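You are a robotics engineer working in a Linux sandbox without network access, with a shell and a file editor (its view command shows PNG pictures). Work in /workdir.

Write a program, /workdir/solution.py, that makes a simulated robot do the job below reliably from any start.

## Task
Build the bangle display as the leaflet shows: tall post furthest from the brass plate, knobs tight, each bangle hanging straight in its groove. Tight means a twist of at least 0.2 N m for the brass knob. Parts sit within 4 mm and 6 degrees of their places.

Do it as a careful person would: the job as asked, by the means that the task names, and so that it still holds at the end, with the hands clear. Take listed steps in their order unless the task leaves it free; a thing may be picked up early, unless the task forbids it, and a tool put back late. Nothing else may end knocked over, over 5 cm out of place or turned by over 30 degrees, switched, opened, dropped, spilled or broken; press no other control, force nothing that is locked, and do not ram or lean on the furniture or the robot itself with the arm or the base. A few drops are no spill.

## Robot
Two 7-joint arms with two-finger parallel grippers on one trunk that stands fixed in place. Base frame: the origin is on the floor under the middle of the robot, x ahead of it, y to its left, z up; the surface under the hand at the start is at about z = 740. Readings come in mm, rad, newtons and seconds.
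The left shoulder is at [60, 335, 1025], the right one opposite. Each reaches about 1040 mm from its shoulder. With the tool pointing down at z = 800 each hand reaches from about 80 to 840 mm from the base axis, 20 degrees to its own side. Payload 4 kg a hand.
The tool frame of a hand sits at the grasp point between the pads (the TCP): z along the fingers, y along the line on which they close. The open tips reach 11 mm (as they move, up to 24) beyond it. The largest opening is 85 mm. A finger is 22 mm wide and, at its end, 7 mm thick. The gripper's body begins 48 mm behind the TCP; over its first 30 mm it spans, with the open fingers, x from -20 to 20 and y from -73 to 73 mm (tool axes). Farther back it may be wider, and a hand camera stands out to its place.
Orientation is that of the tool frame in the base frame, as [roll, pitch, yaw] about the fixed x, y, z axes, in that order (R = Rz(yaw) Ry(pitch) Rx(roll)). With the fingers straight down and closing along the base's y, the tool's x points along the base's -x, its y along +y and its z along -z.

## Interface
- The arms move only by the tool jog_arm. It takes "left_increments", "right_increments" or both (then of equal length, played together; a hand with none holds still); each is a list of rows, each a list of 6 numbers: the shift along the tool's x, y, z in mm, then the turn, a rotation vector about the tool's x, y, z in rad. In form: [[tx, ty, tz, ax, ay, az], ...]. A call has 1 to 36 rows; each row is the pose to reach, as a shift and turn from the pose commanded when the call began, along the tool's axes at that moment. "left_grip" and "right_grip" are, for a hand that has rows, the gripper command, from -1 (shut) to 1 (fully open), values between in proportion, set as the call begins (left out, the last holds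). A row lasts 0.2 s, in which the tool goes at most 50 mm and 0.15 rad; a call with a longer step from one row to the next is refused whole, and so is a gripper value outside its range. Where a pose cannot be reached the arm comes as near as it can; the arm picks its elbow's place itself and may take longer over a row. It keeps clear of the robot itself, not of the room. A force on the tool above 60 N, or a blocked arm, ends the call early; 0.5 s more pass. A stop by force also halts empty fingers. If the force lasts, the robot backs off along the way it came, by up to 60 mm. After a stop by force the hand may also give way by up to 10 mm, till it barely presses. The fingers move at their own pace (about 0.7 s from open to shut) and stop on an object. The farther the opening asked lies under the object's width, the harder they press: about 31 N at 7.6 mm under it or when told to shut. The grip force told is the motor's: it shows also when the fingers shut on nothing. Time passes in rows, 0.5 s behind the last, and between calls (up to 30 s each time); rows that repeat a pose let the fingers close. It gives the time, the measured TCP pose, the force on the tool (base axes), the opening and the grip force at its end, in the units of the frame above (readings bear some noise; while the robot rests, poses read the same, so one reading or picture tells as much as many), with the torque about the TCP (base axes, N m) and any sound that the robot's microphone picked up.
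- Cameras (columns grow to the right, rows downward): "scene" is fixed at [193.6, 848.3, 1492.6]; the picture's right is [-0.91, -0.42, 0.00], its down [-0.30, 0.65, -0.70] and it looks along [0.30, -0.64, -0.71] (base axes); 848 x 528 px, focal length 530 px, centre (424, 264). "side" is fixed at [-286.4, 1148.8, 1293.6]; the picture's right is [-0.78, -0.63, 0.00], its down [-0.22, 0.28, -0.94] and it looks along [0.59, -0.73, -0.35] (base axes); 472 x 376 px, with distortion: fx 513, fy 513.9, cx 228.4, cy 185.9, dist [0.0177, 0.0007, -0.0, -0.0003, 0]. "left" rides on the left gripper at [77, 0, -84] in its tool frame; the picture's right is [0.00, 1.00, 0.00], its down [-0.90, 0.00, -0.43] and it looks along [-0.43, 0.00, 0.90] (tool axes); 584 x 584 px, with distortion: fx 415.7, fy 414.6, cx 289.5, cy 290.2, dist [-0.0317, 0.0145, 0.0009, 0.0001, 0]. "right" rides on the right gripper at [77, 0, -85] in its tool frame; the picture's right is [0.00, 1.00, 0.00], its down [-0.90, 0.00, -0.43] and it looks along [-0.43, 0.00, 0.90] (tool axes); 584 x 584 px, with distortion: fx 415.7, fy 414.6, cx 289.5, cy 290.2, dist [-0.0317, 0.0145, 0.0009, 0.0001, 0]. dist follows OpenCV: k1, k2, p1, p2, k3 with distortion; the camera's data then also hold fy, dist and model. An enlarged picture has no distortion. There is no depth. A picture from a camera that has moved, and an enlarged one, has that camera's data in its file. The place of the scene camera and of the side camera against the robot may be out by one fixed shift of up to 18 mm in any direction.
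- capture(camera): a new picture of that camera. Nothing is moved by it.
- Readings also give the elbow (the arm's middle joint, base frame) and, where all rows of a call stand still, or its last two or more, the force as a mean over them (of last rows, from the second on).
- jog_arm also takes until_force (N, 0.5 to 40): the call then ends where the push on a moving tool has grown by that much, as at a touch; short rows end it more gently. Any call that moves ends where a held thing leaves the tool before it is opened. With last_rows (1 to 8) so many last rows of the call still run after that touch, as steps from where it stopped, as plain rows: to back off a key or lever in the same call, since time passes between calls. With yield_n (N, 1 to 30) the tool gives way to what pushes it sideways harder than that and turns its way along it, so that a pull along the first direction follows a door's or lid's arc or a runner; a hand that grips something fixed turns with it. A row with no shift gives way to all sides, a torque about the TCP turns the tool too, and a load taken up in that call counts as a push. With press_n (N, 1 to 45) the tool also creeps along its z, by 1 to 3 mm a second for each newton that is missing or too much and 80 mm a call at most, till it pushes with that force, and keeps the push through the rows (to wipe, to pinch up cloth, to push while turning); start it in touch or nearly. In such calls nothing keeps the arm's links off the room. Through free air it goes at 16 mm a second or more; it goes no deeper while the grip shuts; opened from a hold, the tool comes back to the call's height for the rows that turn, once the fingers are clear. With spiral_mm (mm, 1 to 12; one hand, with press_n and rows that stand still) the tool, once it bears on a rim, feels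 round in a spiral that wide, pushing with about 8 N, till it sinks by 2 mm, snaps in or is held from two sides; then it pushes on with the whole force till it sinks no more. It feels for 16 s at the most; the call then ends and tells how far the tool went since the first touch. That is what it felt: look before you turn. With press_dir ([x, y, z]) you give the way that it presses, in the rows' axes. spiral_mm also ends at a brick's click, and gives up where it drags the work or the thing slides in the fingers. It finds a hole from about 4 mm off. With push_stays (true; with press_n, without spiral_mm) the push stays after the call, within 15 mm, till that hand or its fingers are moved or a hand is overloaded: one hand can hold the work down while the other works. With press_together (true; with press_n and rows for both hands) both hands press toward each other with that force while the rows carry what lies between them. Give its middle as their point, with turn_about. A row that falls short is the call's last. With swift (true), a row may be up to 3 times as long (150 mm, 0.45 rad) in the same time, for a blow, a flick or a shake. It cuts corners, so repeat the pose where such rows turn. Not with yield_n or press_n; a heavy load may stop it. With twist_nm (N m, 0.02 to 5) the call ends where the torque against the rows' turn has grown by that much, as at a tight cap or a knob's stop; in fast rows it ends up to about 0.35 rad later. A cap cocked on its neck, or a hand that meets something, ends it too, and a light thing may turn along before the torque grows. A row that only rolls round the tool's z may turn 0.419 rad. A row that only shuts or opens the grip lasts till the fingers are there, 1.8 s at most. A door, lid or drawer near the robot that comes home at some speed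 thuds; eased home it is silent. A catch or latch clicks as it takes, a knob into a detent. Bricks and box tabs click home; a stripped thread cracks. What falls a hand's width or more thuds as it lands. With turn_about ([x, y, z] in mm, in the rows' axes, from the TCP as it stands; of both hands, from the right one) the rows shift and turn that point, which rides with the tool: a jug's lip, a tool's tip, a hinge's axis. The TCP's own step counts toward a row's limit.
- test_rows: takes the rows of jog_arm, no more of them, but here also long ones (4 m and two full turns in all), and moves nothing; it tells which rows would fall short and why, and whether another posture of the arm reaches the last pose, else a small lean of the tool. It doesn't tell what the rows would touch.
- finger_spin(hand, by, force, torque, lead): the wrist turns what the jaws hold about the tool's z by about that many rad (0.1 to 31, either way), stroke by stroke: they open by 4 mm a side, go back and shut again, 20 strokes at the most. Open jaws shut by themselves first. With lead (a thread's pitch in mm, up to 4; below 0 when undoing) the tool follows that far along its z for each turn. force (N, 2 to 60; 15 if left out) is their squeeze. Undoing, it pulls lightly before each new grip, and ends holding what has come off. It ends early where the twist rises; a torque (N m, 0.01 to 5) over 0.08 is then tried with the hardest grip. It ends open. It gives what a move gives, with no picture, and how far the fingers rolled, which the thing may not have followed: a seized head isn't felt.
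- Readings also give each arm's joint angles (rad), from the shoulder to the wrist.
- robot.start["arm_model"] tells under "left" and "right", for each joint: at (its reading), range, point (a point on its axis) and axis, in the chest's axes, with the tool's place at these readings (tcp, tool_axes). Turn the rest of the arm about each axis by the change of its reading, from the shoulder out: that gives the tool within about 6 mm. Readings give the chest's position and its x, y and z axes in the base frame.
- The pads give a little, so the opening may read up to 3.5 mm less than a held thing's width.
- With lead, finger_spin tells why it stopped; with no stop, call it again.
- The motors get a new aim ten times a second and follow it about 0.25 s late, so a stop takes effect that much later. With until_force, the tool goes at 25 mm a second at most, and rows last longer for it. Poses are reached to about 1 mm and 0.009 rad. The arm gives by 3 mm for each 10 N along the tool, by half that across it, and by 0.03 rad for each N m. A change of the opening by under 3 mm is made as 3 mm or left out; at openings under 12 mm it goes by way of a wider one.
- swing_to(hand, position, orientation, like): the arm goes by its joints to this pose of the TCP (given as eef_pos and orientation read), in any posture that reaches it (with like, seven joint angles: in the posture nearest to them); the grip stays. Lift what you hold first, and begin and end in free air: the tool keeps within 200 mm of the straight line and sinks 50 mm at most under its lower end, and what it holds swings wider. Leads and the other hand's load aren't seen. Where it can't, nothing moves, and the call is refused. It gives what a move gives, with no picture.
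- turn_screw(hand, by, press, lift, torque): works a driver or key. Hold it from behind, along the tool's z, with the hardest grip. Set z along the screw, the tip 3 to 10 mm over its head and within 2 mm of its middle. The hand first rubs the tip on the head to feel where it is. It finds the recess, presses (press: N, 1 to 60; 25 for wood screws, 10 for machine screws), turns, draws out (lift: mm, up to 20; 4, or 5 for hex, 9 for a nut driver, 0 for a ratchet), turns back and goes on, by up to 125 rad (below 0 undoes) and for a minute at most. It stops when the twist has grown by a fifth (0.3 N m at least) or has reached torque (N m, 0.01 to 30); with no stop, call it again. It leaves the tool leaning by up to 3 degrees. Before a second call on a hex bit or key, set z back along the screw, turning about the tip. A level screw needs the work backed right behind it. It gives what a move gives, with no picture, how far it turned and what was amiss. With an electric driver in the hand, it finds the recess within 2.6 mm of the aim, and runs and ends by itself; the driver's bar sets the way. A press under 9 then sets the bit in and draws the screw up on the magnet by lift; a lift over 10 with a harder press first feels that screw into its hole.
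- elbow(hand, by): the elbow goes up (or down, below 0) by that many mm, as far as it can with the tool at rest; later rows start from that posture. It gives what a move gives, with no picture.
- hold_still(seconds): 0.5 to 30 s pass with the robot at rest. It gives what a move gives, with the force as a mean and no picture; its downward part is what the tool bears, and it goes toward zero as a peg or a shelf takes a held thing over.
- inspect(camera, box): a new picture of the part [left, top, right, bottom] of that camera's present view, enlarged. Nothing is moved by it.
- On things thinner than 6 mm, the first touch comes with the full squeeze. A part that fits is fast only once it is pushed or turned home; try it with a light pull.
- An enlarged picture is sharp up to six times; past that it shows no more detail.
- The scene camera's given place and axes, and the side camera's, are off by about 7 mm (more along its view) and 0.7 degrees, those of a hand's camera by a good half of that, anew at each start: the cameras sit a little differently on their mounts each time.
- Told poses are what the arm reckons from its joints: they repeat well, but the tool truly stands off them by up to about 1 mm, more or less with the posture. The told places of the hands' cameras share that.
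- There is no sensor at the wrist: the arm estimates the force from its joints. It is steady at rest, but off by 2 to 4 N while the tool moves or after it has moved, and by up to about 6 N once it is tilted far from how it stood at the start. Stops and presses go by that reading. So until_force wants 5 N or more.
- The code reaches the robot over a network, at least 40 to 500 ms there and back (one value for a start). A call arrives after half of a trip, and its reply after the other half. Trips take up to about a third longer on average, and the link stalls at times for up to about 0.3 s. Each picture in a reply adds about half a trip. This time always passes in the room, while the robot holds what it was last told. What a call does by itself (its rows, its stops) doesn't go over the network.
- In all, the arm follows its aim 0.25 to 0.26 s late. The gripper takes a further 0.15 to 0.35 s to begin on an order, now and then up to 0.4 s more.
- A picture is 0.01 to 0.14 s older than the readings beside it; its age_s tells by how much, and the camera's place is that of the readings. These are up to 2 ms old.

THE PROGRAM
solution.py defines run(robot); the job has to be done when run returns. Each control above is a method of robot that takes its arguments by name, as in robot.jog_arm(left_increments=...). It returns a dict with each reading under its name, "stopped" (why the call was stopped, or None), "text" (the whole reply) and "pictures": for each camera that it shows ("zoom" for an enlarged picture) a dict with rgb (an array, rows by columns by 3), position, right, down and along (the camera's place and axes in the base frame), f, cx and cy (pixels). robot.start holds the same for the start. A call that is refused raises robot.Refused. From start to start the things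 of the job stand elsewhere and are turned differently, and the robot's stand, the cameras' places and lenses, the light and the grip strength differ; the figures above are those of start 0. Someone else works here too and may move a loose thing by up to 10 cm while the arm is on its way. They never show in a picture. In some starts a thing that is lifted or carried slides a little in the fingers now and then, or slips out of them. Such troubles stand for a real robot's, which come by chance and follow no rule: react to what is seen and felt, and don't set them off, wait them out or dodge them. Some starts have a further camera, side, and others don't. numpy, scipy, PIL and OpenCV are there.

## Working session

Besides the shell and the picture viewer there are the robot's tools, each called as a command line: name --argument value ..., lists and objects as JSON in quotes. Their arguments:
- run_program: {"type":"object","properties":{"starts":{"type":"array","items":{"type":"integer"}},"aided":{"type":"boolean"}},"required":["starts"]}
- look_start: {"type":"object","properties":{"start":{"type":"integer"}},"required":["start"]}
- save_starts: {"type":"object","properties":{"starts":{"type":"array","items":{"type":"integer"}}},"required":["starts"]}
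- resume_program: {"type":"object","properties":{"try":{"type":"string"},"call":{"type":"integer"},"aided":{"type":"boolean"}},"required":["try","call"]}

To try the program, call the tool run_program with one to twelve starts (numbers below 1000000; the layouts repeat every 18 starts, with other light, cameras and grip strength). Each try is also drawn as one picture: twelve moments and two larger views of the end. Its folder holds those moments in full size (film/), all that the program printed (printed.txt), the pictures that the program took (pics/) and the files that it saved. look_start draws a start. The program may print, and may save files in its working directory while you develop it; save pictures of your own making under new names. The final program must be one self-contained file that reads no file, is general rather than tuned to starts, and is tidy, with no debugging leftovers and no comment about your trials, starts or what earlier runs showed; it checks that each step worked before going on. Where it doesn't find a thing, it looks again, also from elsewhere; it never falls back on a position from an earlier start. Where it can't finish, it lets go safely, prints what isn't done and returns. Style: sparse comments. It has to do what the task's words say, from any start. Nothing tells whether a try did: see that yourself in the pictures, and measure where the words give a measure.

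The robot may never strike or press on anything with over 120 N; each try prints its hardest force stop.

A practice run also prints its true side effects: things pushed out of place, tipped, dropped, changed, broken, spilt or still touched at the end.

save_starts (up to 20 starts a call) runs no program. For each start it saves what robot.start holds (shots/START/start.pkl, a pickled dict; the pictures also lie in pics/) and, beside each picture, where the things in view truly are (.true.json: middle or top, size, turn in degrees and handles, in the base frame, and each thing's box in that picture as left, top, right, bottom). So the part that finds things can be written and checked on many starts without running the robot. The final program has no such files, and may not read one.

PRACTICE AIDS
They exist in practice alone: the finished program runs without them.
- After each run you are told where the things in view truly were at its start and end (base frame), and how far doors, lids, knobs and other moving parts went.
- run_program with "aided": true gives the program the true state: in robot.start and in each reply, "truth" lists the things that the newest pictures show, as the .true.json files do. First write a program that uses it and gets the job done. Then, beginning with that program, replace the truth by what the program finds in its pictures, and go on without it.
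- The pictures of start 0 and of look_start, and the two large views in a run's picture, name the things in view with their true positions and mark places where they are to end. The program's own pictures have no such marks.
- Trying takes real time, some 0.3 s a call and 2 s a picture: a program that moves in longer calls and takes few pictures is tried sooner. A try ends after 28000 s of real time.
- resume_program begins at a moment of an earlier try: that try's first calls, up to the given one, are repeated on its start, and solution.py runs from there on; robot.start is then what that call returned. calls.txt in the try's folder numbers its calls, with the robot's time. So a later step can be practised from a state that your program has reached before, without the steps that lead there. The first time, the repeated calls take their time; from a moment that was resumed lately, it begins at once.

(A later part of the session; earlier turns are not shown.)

```bash
cd /workdir; wc -l src/*.py; cat src/a_base.py
```

```text
  137 src/a_base.py
  740 src/b_see.py
  244 src/c_arm.py
  362 src/d_job.py
  483 src/e_job.py
 1966 total
"""Builds the bangle display with the left arm, guided by that hand's camera. Lengths are in mm."""
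from collections import Counter, namedtuple
from contextlib import suppress
from itertools import combinations

import cv2
import numpy as np
from scipy.linalg import eigh
from scipy.ndimage import gaussian_filter1d
from scipy.optimize import least_squares, minimize
from scipy.spatial.distance import cdist
from scipy.spatial.transform import Rotation

TABLE_Z = 740.0
TRAY_TOP = 6.0
PLINTH = (260.0, 160.0, 30.0)
SOCKET_Y, SOCKET_WIDTH, SOCKET_DEPTH = 48.0, 20.7, 21.0
RACK_TOP, RACK_FLOOR = 30.0, 10.0
POST_WIDTH, TENON_WIDTH, TENON_LENGTH = 20.0, 14.0, 35.0
STUD_RADIUS, STUD_LENGTH = 2.9, 11.0
HUB = (40.0, 40.0, 36.0)
BAR_END, BAR_RADIUS, GROOVE_RADIUS = 130.0, 18.0, 15.0
GROOVES = (45.0, 78.0, 111.0)
KNOB_PROFILE = ((11.3, 0.0), (13.1, 1.8), (13.1, 12.6), (11.0, 16.7), (6.5, 19.0), (0.5, 19.8))
RING_RADIUS, BEAD_RADIUS = 35.0, 5.0
RING_STAND, BOX_TOP = 46.0, 35.0
RING_SAG = 15.0

# The leaflet: each post's length, its bar's height over the table, its side of the plinth (the brass plate is at -y)
# and its bangles from the hub outward.
Tier = namedtuple('Tier', 'name length height side colours')
TIERS = (Tier('short', 110.0, 137.0, -1, ('green', 'blue', 'purple')),
         Tier('tall', 200.0, 227.0, 1, ('red', 'orange', 'yellow')))

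X, Y, Z = np.eye(3)
DOWN = np.diag([-1.0, 1.0, -1.0])
CAMERA_AT, CAMERA_PITCH = np.array([77.0, 0.0, -84.0]), 25.45
rad = np.radians


def rot(vector):
    return cv2.Rodrigues(np.asarray(vector, float))[0]


def rotvec(matrix):
    return Rotation.from_matrix(matrix).as_rotvec()


def frame(place=(0, 0, 0), axes=np.eye(3)):
    pose = np.eye(4)
    pose[:3, :3], pose[:3, 3] = axes, place
    return pose


def apply(pose, points):
    return np.asarray(points, float) @ pose[:3, :3].T + pose[:3, 3]


def inverse(pose):
    return frame(-pose[:3, 3] @ pose[:3, :3], pose[:3, :3].T)


def nudged(pose, step):
    """The pose after a shift and a turn (degrees) along its own axes."""
    return pose @ frame(step[:3], rot(rad(step[3:])))


def shifted(pose, by):
    return frame(pose[:3, 3] + by, pose[:3, :3])


def at_height(pose, z):
    return shifted(pose, Z * (z - pose[2, 3]))


def flat(place, yaw):
    return frame(place, rot(Z * rad(yaw)))


def heading(vector):
    return np.degrees(np.arctan2(vector[1], vector[0]))


def upright(pose):
    return flat(pose[:3, 3], heading(pose[:3, 0]))


def turns(axis, degrees):
    return [frame(axes=rot(axis * rad(d))) for d in degrees]


def hand_pose(place, yaw, lean=0.0):
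    """Fingers down. At yaw 0 the camera is on the robot's side; a lean takes the wrist away from that side."""
    return frame(place, rot(Z * rad(yaw)) @ rot(Y * rad(lean)) @ DOWN)


def facing(yaw, lean=0.0):
    return hand_pose((0, 0, 0), yaw, lean)


def unit(vectors):
    return vectors / np.maximum(np.linalg.norm(vectors, axis=-1, keepdims=True), 1e-9)


def apart(a, b):
    return np.linalg.norm(a[:3, 3] - b[:3, 3])


def turned(a, b):
    return np.degrees(np.arccos(np.clip(((a[:3, :3] * b[:3, :3]).sum() - 1) / 2, -1, 1)))


def angle(a, b):
    return np.degrees(np.arccos(np.clip(unit(a) @ unit(b), -1, 1)))


def ramp(value, zero, one):
    return np.clip((value - zero) / (one - zero), 0, 1)


def grid(xs, ys, zs):
    return np.stack(np.meshgrid(xs, ys, zs), -1).reshape(-1, 3).astype(float)


def circle(radius, z, count=24):
    turn = np.linspace(0, 2 * np.pi, count, endpoint=False)
    return np.c_[radius * np.cos(turn), radius * np.sin(turn), np.full(count, float(z))]


def square(width, z, y=0.0):
    return np.array([[-1, -1, 0], [1, -1, 0], [1, 1, 0], [-1, 1, 0]]) * width / 2 + (0, y, z)


def block(length, width, low, high):
    return grid((-length / 2, length / 2), (-width / 2, width / 2), (low, high))
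```

```bash
cd /workdir; cat src/b_see.py
```

```text
# ---------------------------------------------------------------- pictures

# Hue, its tolerance, and the saturations at which a colour begins and is sure.
TINTS = {'red': (2, 7, .5, .62), 'orange': (20, 6, .68, .76), 'yellow': (46, 10, .62, .72),
         'green': (115, 22, .32, .42), 'blue': (222, 20, .3, .45), 'purple': (280, 22, .3, .42),
         'brass': (43, 11, .48, .6)}


def read(image, pixels):
    """The picture's values at these pixels, whatever the shape of their array."""
    spots = pixels.astype(np.float32).reshape(-1, pixels.shape[-2], 2)
    values = cv2.remap(image, spots[..., 0], spots[..., 1], cv2.INTER_LINEAR, borderMode=cv2.BORDER_REPLICATE)
    return values.reshape(pixels.shape[:-1] + image.shape[2:])


def finger_hulls(opening):
    """Convex pieces of the gripper that its own camera sees, in the tool frame."""
    tip = np.interp(opening, (29, 51, 85), (24.5, 21.5, 13))
    gap = opening / 2 + 0.3
    hulls = [grid((-20, 20), (-40, 40), (-62, -56))]
    for side in (-1, 1):
        pad = np.vstack([grid((-12, 12), (gap, gap + 9), [tip]), grid((-12, 12), (gap, gap + 15), (tip - 8, tip - 60))])
        link = np.vstack([grid((-14, 14), (gap + 3, gap + 32), (tip - 38, tip - 60)), grid((-14, 14), (35, 76), (-62, -75))])
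        hulls += [pad * (1, side, 1), link * (1, side, 1)]
    return hulls


class View:
    """One picture with its camera; `mount` corrects the told place of the camera on the hand."""

    def __init__(self, picture, tool, opening, mount):
        self.rgb = np.asarray(picture['rgb'])[..., :3].astype(np.float32)
        u, _, vt = np.linalg.svd(np.c_[picture['right'], picture['down'], picture['along']])
        self.told = frame(picture['position'], u @ vt)
        self.focal = np.array([picture['f'], picture.get('fy', picture['f'])], float)
        self.middle = np.array([picture['cx'], picture['cy']], float)
        self.lens = np.array(picture.get('dist', np.zeros(5)), float)
        self.tool = tool
        self.materials = {}
        smooth = cv2.GaussianBlur(self.rgb, (0, 0), 0.7)
        tint = (smooth[..., :2] - smooth[..., 1:]) / (smooth.sum(2, keepdims=True) + 90)
        self.layers = np.dstack([self.rgb.mean(2), 420 * tint]).astype(np.float32)
        self.remount(mount)
        self.mask = np.ones(self.rgb.shape[:2], np.uint8)
        self.hide(tool, finger_hulls(opening), 1)

    def remount(self, mount):
        self.pose = nudged(self.told, mount)
        self.eye = self.pose[:3, 3]

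    def project(self, points):
        local = (np.asarray(points, float) - self.eye) @ self.pose[:3, :3]
        depth = np.maximum(local[..., 2], 5.0)
        x, y = local[..., 0] / depth, local[..., 1] / depth
        k1, k2, p1, p2, k3 = self.lens
        r = np.minimum(x * x + y * y, 1.5)
        gain = 1 + r * (k1 + r * (k2 + r * k3))
        bent = np.stack([x * gain + 2 * p1 * x * y + p2 * (r + 2 * x * x),
                         y * gain + p1 * (r + 2 * y * y) + 2 * p2 * x * y], -1)
        return bent * self.focal + self.middle

    def rays(self, pixels):
        matrix = np.r_[np.c_[np.diag(self.focal), self.middle], [Z]]
        plain = cv2.undistortPoints(pixels.reshape(-1, 1, 2).astype(float), matrix, self.lens).reshape(pixels.shape)
        return unit(np.insert(plain, 2, 1.0, axis=-1) @ self.pose[:3, :3].T)

    def scale(self, points):
        """Pixels per mm."""
        return self.focal[0] / np.maximum((points - self.eye) @ self.pose[:3, 2], 5.0)

    def hide(self, pose, hulls, margin=3):
        for hull in hulls:
            corners = cv2.convexHull(self.project(apply(pose, hull)).clip(-2e4, 2e4).round().astype(np.int32))
            cv2.fillConvexPoly(self.mask, corners, 0)
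            cv2.polylines(self.mask, [corners], True, 0, 2 * margin)

    def without(self, pose, hulls, margin=3):
        """A copy in which what these solids cover is left out."""
        other = object.__new__(View)
        other.__dict__.update(self.__dict__, mask=self.mask.copy())
        other.hide(pose, hulls, margin)
        return other

    def sees(self, pixels, border=4):
        size = np.array(self.mask.shape[::-1])
        index = pixels.round().clip(0, size - 1).astype(int)
        inside = ((pixels > border) & (pixels < size - 1 - border)).all(-1)
        return inside & (self.mask[index[..., 1], index[..., 0]] > 0)

    def material(self, name):
        """How much each pixel looks like this material, from 0 to 1."""
        if name not in self.materials:
            smooth = cv2.GaussianBlur(self.rgb, (0, 0), 0.8) / 255
            hue, sat, val = cv2.split(cv2.cvtColor(smooth, cv2.COLOR_RGB2HSV))
            hue = (hue + 40) % 360 - 40
            if name == 'wood':
                like = (ramp(hue, 6, 12) * ramp(hue, 40, 34) * ramp(sat, .22, .35) * ramp(sat, .8, .72)
                        * np.maximum(ramp(hue, 30, 27), ramp(val, .62, .48)))
            elif name == 'velvet':
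                like = ramp(sat, .36, .24) * ramp(val, .45, .65) * np.maximum(ramp(abs(hue - 40), 45, 30), ramp(sat, .1, .05))
            elif name == 'dark':
                like = ramp(val, .38, .2)
            else:
                middle, spread, weak, strong = TINTS[name]
                like = ramp(abs(hue - middle), 1.5 * spread, spread) * ramp(sat, weak, strong) * ramp(val, .06, .14)
                if name == 'brass':
                    like *= ramp(val, .35, .5)
            self.materials[name] = like.astype(np.float32)
        return self.materials[name]

    def sample(self, name, points, unseen=0.0):
        pixels = self.project(points)
        return np.where(self.sees(pixels, 1), read(self.material(name), pixels), unseen)

    def contrast(self, pixels, normals, grain=40):
        """How plainly an edge crosses these normals at these pixels, from 0 to 1."""
        if 'slopes' not in self.materials:
            smooth = cv2.GaussianBlur(self.layers, (0, 0), 1.0)
            du, dv = (cv2.Sobel(smooth, -1, k, 1 - k, scale=0.125) for k in (1, 0))
            self.materials['slopes'] = np.dstack([(du * du).sum(2), 2 * (du * dv).sum(2), (dv * dv).sum(2)])
        uu, uv, vv = np.moveaxis(read(self.materials['slopes'], pixels), -1, 0)
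        u, v = np.moveaxis(normals.astype(np.float32), -1, 0)
        across = uu * u * u + uv * u * v + vv * v * v
        return np.maximum(2 * across - uu - vv, 0) / (across + grain)

    def wooden_edges(self):
        """The long straight edges that border on wood, each as the rays to its two ends."""
        wood, detector = self.material('wood'), cv2.createLineSegmentDetector()
        found = [detector.detect(image.astype(np.uint8))[0] for image in (np.sqrt(255 * self.layers[..., 0]), 255 * wood)]
        ends = np.vstack([np.zeros((1, 1, 4))] + [lines for lines in found if lines is not None]).reshape(-1, 2, 2)
        middles = ends.mean(1)
        wooden = read(cv2.blur(wood, (9, 9)), middles) > 0.2
        return self.rays(ends)[wooden & self.sees(middles) & (np.linalg.norm(ends[:, 1] - ends[:, 0], axis=1) > 25)]

    def edges(self, points, tangents, reach):
        """The strongest edge across each outline point: its pixel, the normal, the offset and the strength."""
        start = self.project(points)
        along = unit(self.project(points + 0.2 * tangents) - start)
        normal = np.c_[-along[:, 1], along[:, 0]]
        steps = np.arange(-reach - 2, reach + 2.01, 0.5)
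        spots = (start[:, None, None] + steps[None, :, None, None] * normal[:, None, None]
                 + np.arange(-2, 3)[None, None, :, None] * along[:, None, None])
        profile = read(self.layers, spots.reshape(len(start), -1, 2)).reshape(len(start), len(steps), 5, 3).mean(2)
        slope = np.linalg.norm(gaussian_filter1d(profile, 1.6, axis=1, order=1), axis=2)
        usable = self.sees(start[:, None] + steps[None, :, None] * normal[:, None], 1)
        best = (slope * usable * (1 - 0.3 * (steps / (reach + 2)) ** 2))[:, 4:-4].argmax(1) + 4
        before, peak, after = (slope[np.arange(len(start)), best + k] for k in (-1, 0, 1))
        offset = steps[best] + 0.5 * np.clip(0.5 * (before - after) / np.minimum(before - 2 * peak + after, -1e-6), -1, 1)
        return start + offset[:, None] * normal, normal, offset, peak


# ---------------------------------------------------------------- shapes of the parts

def along_path(corners, spacing, closed=True):
    """Points and tangents along a polygon, keeping a little off its sharp corners."""
    corners = np.asarray(corners, float)
    if closed:
        corners = np.vstack([corners, corners[:1]])
    lengths = np.linalg.norm(np.diff(corners, axis=0), axis=1)
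    ends = np.cumsum(lengths)
    count = max(4, int(ends[-1] / spacing))
    marks = (np.arange(count) + 0.5) * ends[-1] / count
    index = np.searchsorted(ends, marks)
    left = ends[index] - marks
    tangents = unit(corners[index + 1] - corners[index])
    keep = (lengths[index] < 3 * spacing) | (np.minimum(left, lengths[index] - left) > 0.5 * spacing)
    return np.hstack([corners[index + 1] - tangents * left[:, None], tangents])[keep]


def silhouette(view, pose, hulls, spacing):
    """The outline of a union of convex solids, as rows of point and tangent in their frame."""
    pixels = [view.project(apply(pose, hull)).astype(np.float32) for hull in hulls]
    order = [cv2.convexHull(p, returnPoints=False).ravel() for p in pixels]
    rows = []
    for i, hull in enumerate(hulls):
        path = along_path(hull[order[i]], spacing[i])
        spots = view.project(apply(pose, path[:, :3]))
        free = [all(cv2.pointPolygonTest(pixels[k][order[k]], tuple(spot), True) < -1.5
                    for k in range(len(hulls)) if k != i) for spot in spots.tolist()]
        rows.append(path[free])
    return np.vstack(rows)


def balls(centres, radius):
    return np.c_[centres, np.broadcast_to(radius, len(centres))]


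def attitudes(heights, yaws=(0,), tilts=(np.eye(4),)):
    """Poses over the origin at these heights above the table."""
    return [flat((0, 0, TABLE_Z + z), yaw) @ tilt for z in heights for yaw in yaws for tilt in tilts]


def taken(lying, lean, depth, tip=24.5):
    """The pose in the tool frame of a part that lies so, when the leaning fingers reach that far below the origin."""
    lowest = np.array([-11.0 * np.sign(lean), 0, tip])
    return inverse(hand_pose((0, 0, -depth), 0, lean) @ frame(-lowest)) @ lying


class Pads:
    """The free edges of the wide open pads, in the tool frame."""

    def outline(self, view, pose):
        return np.vstack([along_path(np.array(edge) * (1, side, 1), 2, closed=False) for side in (-1, 1)
                          for edge in ([(-7, 42.5, 11), (7, 42.5, 11)], [(-10.6, 42.5, 6), (-10.6, 42.5, -22)])])


class Plinth:
    """Its frame is in the middle of its top, x along its length."""
    hulls = [block(*PLINTH[:2], -PLINTH[2], 0)]
    rim = [np.roll(square(1, 0) * PLINTH, k, axis=0)[:2] for k in range(4)]
    balls = balls(along_path(square(2, -15) * (115, 65, 1), 15)[:, :3], 15)
    rests = attitudes([PLINTH[2]], range(0, 180, 4))
    marks = [('wood', grid(np.linspace(-120, 120, 9), (-70, -35, 0, 35, 70), [0]), 1.0),
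             ('wood', along_path(square(2, 0) * (152, 102, 0), 25)[:, :3], -1.0),
             ('dark', grid((-4, 4), (-52, -44, 44, 52), [0]), 0.1)]

    def outline(self, view, pose):
        sockets = [along_path(square(SOCKET_WIDTH, 0, side * SOCKET_Y), 3.5) for side in (-1, 1)]
        return np.vstack([silhouette(view, pose, self.hulls, [7])] + sockets)


class Socket:
    def outline(self, view, pose):
        return along_path(square(SOCKET_WIDTH, 0), 1.0)


Fit = namedtuple('Fit', 'pose quality')

# A way to hold a part: its pose in the tool frame, the jaws' width on it and their opening round it, how far they reach
# over it, how much short of that still holds, from how far it is looked at, and how often it has to be put down and
# taken anew before it can be fitted.
Grip = namedtuple('Grip', 'held width opening overlap spare standoff regrips')
LYING = frame(axes=rot(Y * rad(90)))


def best_of(fits):
    return max(fits, key=lambda fit: fit.quality, default=Fit(None, 0.0))


class Part:
    """What is known of a kind of part.

    hulls: what it hides. balls: the room it takes. marks: its materials. likes: turns that leave it as it is.
    rests: how it is supplied. strays: groups of ways in which it may come to lie. lays: how it is let go, and then lies.
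    plain, faint: the least score of its marks, as supplied and astray. sure, likely: that of a fit. seen: that which confirms it.
    near, adrift, play: the doubts of its pose before it is taken, when astray, and on the display.
    slides, swings: how it may have moved in the fingers.
    """
    count, sure, likely, seen, tolerance = 2, 0.45, 0.45, 0.4, 5.0
    centre = np.zeros(3)
    variants = [np.eye(4)]
    slides, swings = range(-8, 25, 8), range(-24, 25, 12)

    @property
    def stray_marks(self):
        return self.marks

    def fit(self, views, guess, doubt, about=None):
        return fit_edges(views, self, guess, doubt, about)

    def spot(self, views, guess):
        """Fits it as it is supplied."""
        return self.fit(views, guess, self.near)

    def seek(self, views, around, reach):
        """Rough poses at which it may lie astray."""
        return [guess for poses in self.strays for guess in search(views, self.stray_marks, poses, around, reach, self.cell)]

    def fit_stray(self, views, guess):
        """The less of it is in sight, the less the fit counts."""
        fit = self.fit(views, guess, self.adrift, guess @ frame(self.centre))
        shown = np.mean([view.sees(view.project(apply(fit.pose, self.balls[:, :3]))) for view in views])
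        return Fit(fit.pose, fit.quality * ramp(shown, 0.1, 0.5))

    def examine(self, views, guess):
        """Fits it however it lies."""
        return best_of(self.fit_stray(views, guess @ frame(self.centre) @ turn @ frame(-self.centre)) for turn in self.variants)

    def locate(self, view, guess):
        return self.fit([view], guess, self.near, upright(guess))


class Post(Part):
    """Its frame is in the middle of its foot."""
    count, lift, cell, plain, faint, sure, likely = 1, 60.0, 3.0, 0.3, 0.9, 0.58, 0.5
    likes = turns(Z, range(0, 360, 90))
    near, adrift, play = (4, 4, 1, 0.2, 0.2, 1.5), (4, 4, 4, 3, 3, 8), (0.5, 0.5, 3, 0.7, 0.7, 1.5)
    rests = attitudes([RACK_FLOOR])

    def __init__(self, tier):
        self.kind, self.length = f'{tier.name} post', tier.length
        length, neck = tier.length, tier.length + TENON_LENGTH
        top = neck + STUD_LENGTH
        self.centre = Z * 0.44 * top
        self.stud = np.vstack([circle(STUD_RADIUS, neck + 2, 12), circle(STUD_RADIUS, top - 0.5, 12)])
        tenon = np.vstack([block(TENON_WIDTH, TENON_WIDTH, length, neck - 2), square(TENON_WIDTH - 2, neck)])
        self.hulls = [block(POST_WIDTH, POST_WIDTH, 0, length), tenon, self.stud]
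        levels = np.arange(12, top, 12)
< truncated lines 299-462 >
            if self.shows_underside(view, fit.pose) and view.sees(pixels).mean() > 0.8:
                tones = read(view.layers, pixels)[:, 0]
                votes.append(2 * ramp(tones.std() / (tones.mean() + 10), 0.09, 0.04) - 1)
        return Fit(fit.pose, fit.quality * (1 + 0.1 * (fit.pose[2, 2] > 0.98) + 0.3 * sum(votes) / (len(votes) + 0.5)))

    def examine(self, views, guess):
        fit = super().examine(views, self.stood(guess))
        if fit.pose[2, 2] > np.cos(rad(15)):
            return Fit(self.fit(views, self.stood(fit.pose), (1, 1, 1, 0.1, 0.1, 0.01)).pose, fit.quality)
        return fit

    def stood(self, pose):
        return frame(apply(pose, self.centre) - self.centre)

    def in_hand(self, view, guess, doubt):
        return self.fit([view], guess, doubt * np.array([2.5, 0.3, 0.7, 0.1, 0.5, 0.01]))


class Ring(Part):
    """A bangle; its frame is in its middle, x along its axis."""
    lift, cell, plain, faint, sure, likely, seen, tolerance = 90.0, 3.0, 0.55, 0.35, 0.68, 0.68, 0.55, 3.5
    likes = [flip @ turn for flip in turns(Z, (0, 180)) for turn in turns(X, range(0, 360, 5))]
    near, adrift, play = (3, 3, 0, 0, 1, 2), (4, 4, 4, 0, 8, 8), (4, 2, 1, 0, 2, 4)
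    slides = swings = ()
    rests = attitudes([RING_STAND], range(0, 180, 6))
    strays = [attitudes(range(5, 96, 10), range(0, 360, 12), turns(Y, (0, 15, 30, 45, 65, 90))),
              attitudes([tier.height - RING_SAG for tier in TIERS], range(0, 180, 6))]
    lays = [(lay, frame(Z * BEAD_RADIUS) @ LYING) for lay in (frame(Z * BEAD_RADIUS) @ LYING, frame(Z * (RING_RADIUS + BEAD_RADIUS)))]
    grips = [Grip(frame((0, 0, 53), np.c_[Y, X, -Z]), 2 * BEAD_RADIUS, 20.0, 13.0, 2.0, 50.0, 0)] + [
        Grip(taken(LYING, lean, 4, tip=13.5), 2 * (RING_RADIUS + BEAD_RADIUS), 85.0, 16.0, 4.0, 70.0, regrips)
        for lean, regrips in ((50, 0), (0, 1))]
    line = circle(RING_RADIUS, 0, 60)[:, ::-1]
    hulls = [np.vstack([circle(RING_RADIUS + BEAD_RADIUS * np.cos(a) - 0.15, BEAD_RADIUS * np.sin(a), 60)
                        for a in np.linspace(-np.pi / 2, np.pi / 2, 11)])[:, ::-1]]
    balls = balls(line[::3], 6)

    def __init__(self, colour):
        self.colour, self.kind = colour, f'{colour} bangle'
        arc = self.line[::3][self.line[::3, 2] > -1]
        self.marks = [(colour, arc, 1.0), (colour, np.vstack([arc + 13 * X, arc - 13 * X]), -1.0),
                      (colour, grid([0], (-52, 52), [0]), -0.3)]

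    @property
    def stray_marks(self):
        arc = self.line[::3][self.line[::3, 2] > -20]
        return [(self.colour, arc, 1.0), (self.colour, np.vstack([arc + 13 * X, arc - 13 * X, 0.62 * arc, 1.38 * arc])[::3], -0.8)]

    def outline(self, view, pose):
        """Seen edge-on, the two ends of the row of beads."""
        rows = silhouette(view, pose, self.hulls, [0.5])
        return rows[abs(rows[:, 3]) > 0.6]

    def fit(self, views, guess, doubt, about=None):
        """Of a bangle on edge only the upper part counts, since the box or a bar hides the rest."""
        floor = guess[2, 3] - RING_STAND + BOX_TOP if abs(guess[2, 0]) < 0.3 else TABLE_Z
        return fit_ring(views, self.colour, guess, doubt, about, floor)

    def spot(self, views, guess):
        return self.fit(views, guess, (3, 5, 0, 0, 1.5, 4))

    def edge_on(self, view, pose):
        return abs(pose[:3, 0] @ unit(pose[:3, 3] - view.eye)) < 0.3

    def by_ends(self, view, rough, doubt):
        ends = fit_edges([view], self, rough.pose, np.r_[doubt, 0.01, 0.01, 0.01])
        return Fit(ends.pose if ends.quality > 0.5 else rough.pose, rough.quality)

    def locate(self, view, guess):
        rough = fit_ring([view], self.colour, guess, self.near, upright(guess))
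        return self.by_ends(view, rough, (0.2, 2.5, 0.3)) if self.edge_on(view, guess) else rough

    def in_hand(self, view, guess, doubt):
        if not self.edge_on(view, guess):
            return fit_ring([view], self.colour, guess, (3 * doubt, 0.5, 2 * doubt, 0, 6 * doubt, 0), view.tool)
        return self.by_ends(view, fit_ring([view], self.colour, guess, (0.7, 4, 0, 0, 0, 0.7)), (0.3, 3, 5))


POSTS = {tier: Post(tier) for tier in TIERS}
BAR, KNOB = Bar(), Knob()
RINGS = {colour: Ring(colour) for tier in TIERS for colour in tier.colours}


# ---------------------------------------------------------------- finding parts

FAINT = 0.8


def search(views, marks, poses, around, reach, cell, count=5):
    """Slides these poses of a part over the table, and gives the places where the pictures best show its materials."""
    points = np.vstack([points for _, points, _ in marks])
    names = [name for name, points, _ in marks for _ in points]
    weights = [weight / len(points) for _, points, weight in marks for _ in points]
    pad, size = int(max(np.hypot(*apply(pose, points).T[:2]).max() for pose in poses) / cell) + 2, 2 * int(reach / cell) + 1
    xs, ys = (around[k] + cell * (np.arange(size + 2 * pad) - pad - size // 2) for k in (0, 1))
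    plane = np.stack(np.meshgrid(xs, ys, [0.0], indexing='ij'), -1)[:, :, 0]
    maps = {}
    best, which = np.full((size, size), -9, np.float32), np.zeros((size, size), int)
    for index, pose in enumerate(poses):
        score = np.zeros_like(best)
        for name, weight, (i, j, k) in zip(names, weights, (apply(pose, points) / (cell, cell, 2)).round().astype(int).tolist()):
            if (name, k) not in maps:
                seen = np.array([view.sample(name, plane + Z * 2 * k, np.nan) for view in views])
                maps[name, k] = ((np.nansum(seen, 0) + 0.003) / ((~np.isnan(seen)).sum(0) + 0.01)).astype(np.float32)
            score += np.float32(weight) * maps[name, k][pad + i:pad + i + size, pad + j:pad + j + size]
        which[score > best] = index
        best = np.maximum(best, score)
    found, gap = [], int(20 / cell)
    for _ in range(count):
        i, j = np.unravel_index(best.argmax(), best.shape)
        found.append(Fit(shifted(poses[which[i, j]], (xs[pad + i], ys[pad + j], 0)), float(best[i, j])))
        best[max(i - gap, 0):i + gap + 1, max(j - gap, 0):j + gap + 1] = -9
    return found


def edges_in_space(views, around, reach):
    """The middles and directions of straight wooden edges round a place that two of the pictures could both be showing."""
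    found = []
    for (eye, rays), (other_eye, other_rays) in combinations([(view.eye, view.wooden_edges()) for view in views], 2):
        rays, other_rays = np.repeat(rays, len(other_rays), 0), np.tile(other_rays, (len(rays), 1, 1))
        ends = []
        for start, ways, apex, fan in ((eye, rays, other_eye, other_rays), (other_eye, other_rays, eye, rays)):
            plane = unit(np.cross(fan[:, 0], fan[:, 1]))[:, None]
            ends.append(start + ways * (plane @ (apex - start) / (ways * plane).sum(2))[..., None])
        first, along = ends[0][:, 0], unit(ends[0][:, 1] - ends[0][:, 0])
        spans = np.sort(((ends - first[:, None]) * along[:, None]).sum(3))
        low, high = spans[..., 0].max(0), spans[..., 1].min(0)
        middles, heights = first + along * (low + high)[:, None] / 2, np.hstack(ends)[..., 2] - TABLE_Z
        keep = ((high - low > 20) & (np.ptp(spans, axis=2).max(0) < 230) & (heights.min(1) > -5) & (heights.max(1) < 250)
                & (np.linalg.norm((middles - around)[:, :2], axis=1) < reach))
        found += zip(middles[keep], along[keep])
    return found


def matches(view, part, pose, reach):
    rows = part.outline(view, pose)
    rows = rows[view.sees(view.project(apply(pose, rows[:, :3])))]
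    if not len(rows):
        return np.zeros((0, 3)), np.zeros((0, 2)), np.zeros((0, 2)), np.zeros(0), np.zeros(0)
    return (rows[:, :3],) + view.edges(apply(pose, rows[:, :3]), rows[:, 3:] @ pose[:3, :3].T, reach)


def snap(views, part, posed):
    """The step that puts most of the outline on edges, tried over the three directions that move it most."""
    tracks = []
    for view in views:
        points, _, normals, _, _ = matches(view, part, posed(np.zeros(6)), 1)
        if len(points):
            every = 1 + len(points) // 150
            points, normals = points[::every], normals[::every]
            pixels = view.project(apply(posed(np.zeros(6)), points))
            moves = np.array([view.project(apply(posed(0.1 * d), points)) - pixels for d in np.eye(6)]) * 10
            tracks.append((view, pixels, normals, moves))
    if not tracks:
        return np.zeros(6)
    across = np.hstack([(moves * normals).sum(2) for _, _, normals, moves in tracks])
    sizes, directions = np.linalg.eigh(across @ across.T / across.shape[1])
    counts = np.minimum(np.sqrt(np.maximum(sizes[3:], 0)) * 1.7, (5, 14, 22)).astype(int)
    steps = grid(*(np.arange(-n, n + 1) * 2 / max(n, 1) for n in counts)) @ directions[:, 3:].T
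    score = sum(view.contrast(pixels + np.tensordot(steps, moves, 1), normals).sum(1) for view, pixels, normals, moves in tracks)
    return steps[(score * (1 - 0.012 * (steps ** 2).sum(1))).argmax()]


def varied(guess, doubt, about):
    """The guess as a function of six steps, each a multiple of its doubt along or about an axis of `about`."""
    about = guess if about is None else about
    doubt, back = np.asarray(doubt, float), inverse(about) @ guess
    return lambda step: nudged(about, step * doubt) @ back


def fit_edges(views, part, guess, doubt, about=None):
    """Draws a part's outline onto the edges in the pictures.

    The quality is the share of the outline that lies on edges, taken in the direction that is worst supported.
    """
    posed = varied(guess, doubt, about)

    def misses(step):
        pose = posed(step)
        return np.concatenate([((view.project(apply(pose, points)) - pixels) * normals).sum(1)
                               for view, (points, pixels, normals, _, _) in zip(views, found)])

    step = snap(views, part, posed)
    for reach in (6, 4, 3, 2, 5):
        found = [matches(view, part, posed(step), reach) for view in views]
        strong = np.concatenate([f[4] for f in found]) > FAINT
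        if strong.sum() < 12:
            return Fit(guess, 0.0)
        miss = misses(step)
        slopes = np.array([(misses(step + 0.01 * d) - miss) / 0.01 for d in np.eye(6)]).T
        change = np.zeros(6)
        for width in np.geomspace(reach, max(reach / 5, 0.5), 8):
            weights = 0.3 * strong / (width ** 2 + (miss + slopes @ change) ** 2)
            change = -np.linalg.solve(slopes.T * weights @ slopes + np.eye(6), slopes.T * weights @ miss + step)
        previous, step = step, step + change
    scales = np.concatenate([view.scale(apply(guess, f[0])) for view, f in zip(views, found)])
    good = strong & (abs(miss) < np.clip(0.6 * scales, 1.3, 2.5))
    support = eigh(slopes[good].T @ slopes[good] + 30 * np.eye(6), slopes.T @ slopes + 30 * np.eye(6), eigvals_only=True)
    return Fit(posed(previous), float(min(good.mean(), 0.5 * (good.mean() + support[0]))))


def fit_ring(views, colour, guess, doubt, about=None, floor=0.0):
    """Lays a drawn bangle, as far as it is above `floor`, over the pixels of its colour; the quality is how well they agree."""
    free, stepped = np.flatnonzero(doubt), varied(guess, doubt, about)
    gains = [np.where(view.mask > 0, view.material(colour) - 0.45, 0).astype(np.float32) for view in views]

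    def posed(values):
        return stepped(values @ np.eye(6)[free])

    def cover(pose):
        points = apply(pose, Ring.line)
        points = points[points[:, 2] > floor]
        gain = area = 0.0
        for view, gains_here in zip(views if len(points) else [], gains):
            pixels, radii = view.project(points), 0.88 * BEAD_RADIUS * view.scale(points)
            low = np.maximum((pixels - radii[:, None]).min(0) - 2, 0).astype(int)
            high = np.minimum((pixels + radii[:, None]).max(0) + 3, view.mask.shape[::-1]).astype(int)
            if (high <= low).any():
                continue
            drawn = np.zeros((high - low)[::-1], np.uint8)
            for (u, v), radius in zip(((pixels - low) * 16).astype(int).tolist(), (radii * 16 - 8).astype(int).tolist()):
                cv2.circle(drawn, (u, v), max(radius, 1), 255, -1, cv2.LINE_AA, 4)
            window = np.s_[low[1]:high[1], low[0]:high[0]]
            size = 255 * view.scale(guess[:3, 3]) ** 2
            gain += float((drawn * gains_here[window]).sum()) / size
            area += float((drawn * view.mask[window]).sum()) / size
        return gain, area

    values = np.zeros(len(free))
    for size in (0.7, 0.2):
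        simplex = values + size * np.vstack([np.zeros(len(free)), np.eye(len(free))])
        values = minimize(lambda v: 3 * v @ v - cover(posed(v))[0], values, method='Nelder-Mead',
                          options=dict(initial_simplex=simplex, xatol=0.02, fatol=0.3, maxfev=200)).x
    gain, area = cover(posed(values))
    return Fit(posed(values), 0.45 + gain / area if area > 150 else 0.0)


def plate_shows(view, plinth):
    """How much yellower the middle of the plinth's front is than its ends."""
    if apply(inverse(plinth), view.eye)[1] > -PLINTH[1] / 2 - 60:
        return 0.0
    tones = []
    for xs in (np.arange(-40, 41, 4), np.r_[-110:-65:4, 70:111:4]):
        pixels = view.project(apply(plinth, grid(xs, [-PLINTH[1] / 2], (-18, -15, -12))))
        pixels = pixels[view.sees(pixels)].round().astype(int)
        if len(pixels) < 20:
            return 0.0
        red, green, blue = np.median(view.rgb[pixels[:, 1], pixels[:, 0]], axis=0) + 4
        tones.append(green * green / (red * blue))
    return float(np.log(tones[0] / tones[1]))


def calibrate(views, plinth):
    """The camera's mounting error and the plinth's pose, from views of it and of the wide open pads."""
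    doubt = np.array([5, 5, 8, 1, 1, 1, 30, 30, 0.4, 0.02, 0.02, 10])
    state = np.zeros(12)
    part, pads = Plinth(), Pads()
    unmasked = [view.without(view.tool, []) for view in views]
    for view in unmasked:
        view.mask[:] = 1

    def sightings(state):
        for view in views + unmasked:
            view.remount(state[:6])
        return [(view, part, nudged(plinth, state[6:])) for view in views] + [(view, pads, view.tool) for view in unmasked]

    def misses(state):
        miss = np.concatenate([((view.project(apply(pose, points)) - pixels) * normals).sum(1)[strength > FAINT]
                               for (view, _, pose), (points, pixels, normals, _, strength) in zip(sightings(state), found)])
        return np.r_[np.sign(miss) * width * np.sqrt(np.log1p((miss / width) ** 2)), 2 * state / doubt]

    for turn, reach in enumerate((16, 12, 8, 5, 8, 4, 2)):
        found = [matches(*seen, reach) for seen in sightings(state)[:None if turn > 3 else len(views)]]
        width = max(reach / 4, 0.7)
        state = least_squares(misses, state, x_scale=doubt).x
    quality = min(np.mean(abs(matches(*seen, 4)[3]) < 1.3) for seen in sightings(state)[:len(views)])
    return state[:6], Fit(nudged(plinth, state[6:]), quality)
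```

```bash
cd /workdir; sed -n 295,466p src/b_see.py
```

```text
        self.stud = np.vstack([circle(STUD_RADIUS, neck + 2, 12), circle(STUD_RADIUS, top - 0.5, 12)])
        tenon = np.vstack([block(TENON_WIDTH, TENON_WIDTH, length, neck - 2), square(TENON_WIDTH - 2, neck)])
        self.hulls = [block(POST_WIDTH, POST_WIDTH, 0, length), tenon, self.stud]
        levels = np.arange(12, top, 12)
        self.balls = balls(grid([0], [0], levels), np.interp(levels, (length - 10, length, neck), (13, 10, 6)))
        levels = np.linspace(SOCKET_DEPTH + 5, length, 7)
        self.marks = [('wood', grid([0], [0], np.r_[levels, neck - 12]), 1.0),
                      ('wood', np.vstack([circle(24, z, 6) for z in levels[::2]]), -0.6),
                      ('wood', grid([0], [0], (top + 12, top + 24)), -0.2),
                      ('brass', grid([0], [0], (top - 5, top - 1)), 0.35)]
        # Rows of level, width, and what it counts to find two edges that far apart there, and to find wood there.
        self.signs = np.array([(z, POST_WIDTH, 0.1, 0.06) for z in np.linspace(SOCKET_DEPTH, length - 6, 10)]
                              + [(length + z, TENON_WIDTH, 0.17, 0.08) for z in (8, 18, 28)]
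                              + [(length + z, POST_WIDTH, -0.1, 0) for z in (8, 18, 28)]
                              + [(z, POST_WIDTH, -0.1, -0.03) for z in (-8, -18)]
                              + [(top + z, TENON_WIDTH, -0.05, -0.05) for z in (4, 14)])
        self.lays = [(lay, lay) for lay in (frame(Z * POST_WIDTH / 2) @ LYING @ frame(-self.centre), np.eye(4))]
        self.grips = [Grip(frame((0, 0, length + 26), DOWN), TENON_WIDTH, 36.0, 44.0, 8.0, 66.0, 0),
                      Grip(taken(LYING @ frame(-Z * min(95, length - 28)), 45, 8), POST_WIDTH, 33.0, 32.0, 6.0, 70.0, 0)]
        places = sorted(np.arange(20, length - 10, 25), key=lambda z: abs(z - self.centre[2]))
        self.grips += [Grip(taken(lying @ frame(-Z * z), lean, 8), POST_WIDTH, 33.0, 26.0, 6.0, 70.0, 1)
                       for z in places for lean in (0, 20, -20, 40) for lying in turns(Y, (90, -90))]

    def scores(self, views, poses):
        """How well the pictures show it at each of these poses: wood between two edges, which step in at the tenon."""
        levels, widths, for_edges, for_wood = self.signs.T
        axis = poses[:, :3, 2]
        line = poses[:, None, :3, 3] + levels[:, None] * axis[:, None]
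        edges, wood = [], []
        for view in views:
            side = unit(np.cross(axis, line[:, 5] - view.eye))[:, None]
            half = abs(side @ poses[:, :3, :2]).sum(2) * widths / 2
            pixels = np.array([view.project(line + k * half[..., None] * side) for k in (-1, 1)])
            normals = unit(pixels[0, :, 9] - pixels[0, :, 0])[:, None, ::-1] * (-1, 1)
            edges.append(np.where(view.sees(pixels, 1).all(0), np.sqrt(view.contrast(pixels, normals, 15).prod(0)), np.nan))
            wood.append(view.sample('wood', line, np.nan))
        return sum(np.nansum(seen, 0) / ((~np.isnan(seen)).sum(0) + 0.3) @ weights
                   for seen, weights in ((edges, for_edges), (wood, for_wood)))

    def seek(self, views, around, reach):
        """Any straight wooden edge may be one of its four long ones, at any place along it."""
        steps = np.array([turn @ frame((POST_WIDTH / 2, POST_WIDTH / 2, -z))
                          for turn in turns(Z, range(0, 360, 15)) for z in np.arange(15, self.length, 12)])
        guesses = []
        for middle, along in edges_in_space(views, around, reach + self.length / 2):
            across = unit(np.cross(Z, along))
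            poses = np.vstack([frame(middle, np.c_[np.cross(across, way), across, way]) @ steps for way in (along, -along)])
            lowest = poses[:, 2, 3] + np.minimum(poses[:, 2, 2], 0) * (self.length + TENON_LENGTH)
            scores = self.scores(views, poses) * (lowest > TABLE_Z - 4)
            guesses.append(Fit(poses[scores.argmax()], scores.max()))
        return sorted(guesses, key=lambda guess: -guess.quality)[:12]

    def examine(self, views, guess):
        return best_of(self.fit_stray(views, near.pose) for near in self.seek(views, apply(guess, self.centre), 30)[:3])

    def outline(self, view, pose):
        body = block(POST_WIDTH, POST_WIDTH, SOCKET_DEPTH - 0.5 if pose[2, 2] > 0.9 else 0, self.length)
        return np.vstack([silhouette(view, pose, [body, self.hulls[1]], [4, 1.5]), silhouette(view, pose, [self.stud], [1.5])])

    def spot(self, views, guess):
        return best_of(self.fit(views, guess @ turn, (3, 3, 0.5, 0.1, 0.1, 8)) for turn in turns(Z, (0, 30, 60)))

    def in_hand(self, view, guess, doubt):
        return fit_edges([view], FreePost(self), guess, doubt * np.array([4, 0.6, 4, 0.4, 3, 1]), view.tool)


class FreePost:
    """A post with its foot in sight."""

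    def __init__(self, post):
        self.post = post

    def outline(self, view, pose):
        rows = silhouette(view, pose, self.post.hulls[:1], [1.2])
        rows = rows[((rows[:, 2] < 1) | (np.arange(len(rows)) % 3 == 0)) & (rows[:, 2] < self.post.length - 3)]
        return np.vstack([rows, silhouette(view, pose, [self.post.stud], [1])])


class Bar(Part):
    """Its frame is in the middle of the hub, x along the bar and z along the hole."""
    kind, lift, cell, plain, faint = 'bar', 60.0, 4.0, 1.4, 1.2
    likes = [flip @ turn for flip in turns(X, (0, 180)) for turn in turns(Z, (0, 180))]
    variants = turns(X, range(0, 180, 30))
    near, adrift, play = (4, 4, 3, 3, 1, 2), (4, 5, 5, 8, 3, 3), (1, 1, 3, 0.7, 0.7, 1.5)
    rests = attitudes([TRAY_TOP + BAR_RADIUS], range(0, 180, 4))
    strays = [attitudes(range(22, 71, 12), range(0, 180, 4), turns(Y, range(-18, 19, 9))),
              attitudes([tier.height + z for tier in TIERS for z in (0, 18, 36)], range(0, 180, 4))]
    lays = [(lay, frame(Z * HUB[2] / 2)) for lay in (frame(Z * HUB[2] / 2), frame(Z * 26, rot(X * rad(34))))]
    grips = [Grip(frame((0, 0, 12.5), DOWN), HUB[1], 52.0, 30.0, 17.0, 110.0, 0),
             Grip(taken(turns(X, [90])[0], 0, 0, tip=23), HUB[2], 48.0, 22.0, 8.0, 110.0, 1)]
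    profile = np.array([(HUB[0] / 2, BAR_RADIUS)]
                       + [step for g in GROOVES for step in ((g - 9, BAR_RADIUS), (g, GROOVE_RADIUS), (g + 9, BAR_RADIUS))]
                       + [(BAR_END - 3, BAR_RADIUS), (BAR_END, BAR_RADIUS - 3)])
    hub = block(*HUB[:2], -HUB[2] / 2, HUB[2] / 2)
    hulls = [hub] + [np.vstack([circle(BAR_RADIUS, x, 16) for x in ends])[:, ::-1]
                     for ends in ((HUB[0] / 2, BAR_END), (-HUB[0] / 2, -BAR_END))]
    balls = np.vstack([balls(grid(np.arange(-117, 118, 13), [0], [0]), 18.5), balls(block(22, 22, -9, 9), 11)])
    marks = [('wood', np.delete(grid((-14, 0, 14), (-14, 0, 14), [18]), 4, 0), 1.0),
             ('dark', grid([0], [0], [18]), 0.15),
             ('velvet', grid(np.r_[-120:-25:15, 30:125:15], (-7, 7), [10]), 1.0),
             ('velvet', grid(np.r_[-120:-25:30, 30:125:30], (-27, 27), [0]), -0.3),
             ('wood', grid((-34, 34), (-8, 8), [10]), -0.5)]

    def hub_top(self, pose):
        """The edges of the hub's upper face, with the hole unless the bar lies on its side."""
        if abs(pose[2, 2]) < abs(pose[2, 1]):
            return along_path((square(2, 1) * (HUB[0], HUB[2], np.sign(pose[2, 1]) * HUB[1]) / 2)[:, (0, 2, 1)], 2)
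        z = np.sign(pose[2, 2]) * HUB[2] / 2
        return np.vstack([along_path(square(HUB[0], z), 2), along_path(square(TENON_WIDTH + 0.7, z), 1.5)])

    def outline(self, view, pose):
        eye = apply(inverse(pose), view.eye)
        facing, distance = np.arctan2(eye[2], eye[1]), np.hypot(eye[1], eye[2])
        xs = np.arange(HUB[0] / 2 + 4.5, BAR_END - 4, 2.0)
        radii = np.interp(xs, *self.profile.T)
        slopes = (np.interp(xs + 0.1, *self.profile.T) - radii) / 0.1
        rows = []
        for side in (-1, 1):
            spread = np.arccos(np.clip((radii + slopes * (side * eye[0] - xs)) / distance, -1, 1))
            for turn in (facing - spread, facing + spread):
                out = np.c_[np.zeros(len(xs)), np.cos(turn), np.sin(turn)]
                points = side * xs[:, None] * X + radii[:, None] * out
                rows.append(np.hstack([points, unit(side * X + slopes[:, None] * out)])[abs(side * eye[0] - xs) < 1.4 * distance])
            cap = np.vstack([circle(r, side * x) for x, r in self.profile[-3:]])[:, ::-1]
            end = silhouette(view, pose, [cap], [2])
            rows.append(end[side * end[:, 0] > BAR_END - 3.5])
        rows = np.vstack(rows)
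        rows = rows[view.without(pose, [self.hub]).sees(view.project(apply(pose, rows[:, :3])))]
        return np.vstack([rows, self.hub_top(pose)])

    def in_hand(self, view, guess, doubt):
        return self.fit([view], guess, doubt * np.array([3, 0.3, 2, 0.3, 2.5, 0.3]), view.tool)


class Knob(Part):
    """Its frame is in the middle of its underside."""
    kind, lift, cell, plain, faint, tolerance = 'knob', 35.0, 2.0, 0.6, 0.5, 4.0
    centre = Z * 9.0
    likes = turns(Z, range(0, 360, 15))
    variants = [turn @ tilt for tilt, step in zip(turns(Y, range(0, 181, 30)), (360, 45, 30, 20, 30, 45, 360))
                for turn in turns(Z, range(0, 360, step))]
    near, adrift, play = (4, 4, 0.4, 0.1, 0.1, 0.01), (2, 2, 3, 6, 6, 0.01), (0.3, 0.3, 3, 0.1, 0.1, 0.01)
    slides, swings = (-4, 4, 8), (0,)
    rests, strays = attitudes([RACK_TOP]), [attitudes(range(0, 49, 6))]
    lays = [[frame(Z * z) @ tilt @ frame(-Z * 9) for tilt in turns(Y, tilts)]
            for z, tilts in ((9, (0, 0)), (12, (20, 0)), (13, (35, 0)), (13, (90, 90)), (13, (125, 90)), (11, (180, 180)))]
    grips = [Grip(frame((0, 0, 26), DOWN), 25.0, 38.0, 20.0, 3.0, 60.0, 0)]
    grips += [Grip(taken(frame(axes=rot(Y * rad(tilt))) @ frame(-Z * 7), lean, 10), 25.0, 36.0, 28.0, 6.0, 60.0, regrips)
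              for tilt, lean, regrips in ((90, 35, 1), (-90, -25, 1), (-90, 0, 1), (90, 0, 2), (-90, 35, 2), (180, 45, 2), (180, 0, 3))]
    grips += [Grip(taken(turn @ LYING @ frame(-Z * 10), lean, 10), 22.5, 36.0, 28.0, 6.0, 60.0, 2)
              for lean in (0, 35) for turn in turns(Z, (45, 90, 135, -45, -90, -135))]
    hulls = [np.vstack([circle(radius, z, 32) for radius, z in KNOB_PROFILE])]
    balls = balls([centre], 14)
    marks = [('brass', np.vstack([circle(6, 12, 8), circle(10, 12, 12)]), 1.0), ('brass', circle(21, 10, 16), -1.0)]

    def shows_underside(self, view, pose):
        return angle(-pose[:3, 2], view.eye - pose[:3, 3]) < 65

    def outline(self, view, pose):
        rims = [along_path(circle(KNOB_PROFILE[0][0], 0), 1.2), along_path(circle(STUD_RADIUS, 0), 0.6)]
        return np.vstack([silhouette(view, pose, self.hulls, [1.2])] + rims * int(self.shows_underside(view, pose)))

    def fit_stray(self, views, guess):
        """It is likeliest to stand upright. An underside is evenly lit, which the dome never is."""
        fit = super().fit_stray(views, guess)
        face, votes = apply(fit.pose, np.vstack([circle(radius, 0) for radius in (5.5, 7, 8.5)])), []
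        for view in views:
            pixels = view.project(face)
            if self.shows_underside(view, fit.pose) and view.sees(pixels).mean() > 0.8:
                tones = read(view.layers, pixels)[:, 0]
                votes.append(2 * ramp(tones.std() / (tones.mean() + 10), 0.09, 0.04) - 1)
        return Fit(fit.pose, fit.quality * (1 + 0.1 * (fit.pose[2, 2] > 0.98) + 0.3 * sum(votes) / (len(votes) + 0.5)))
```

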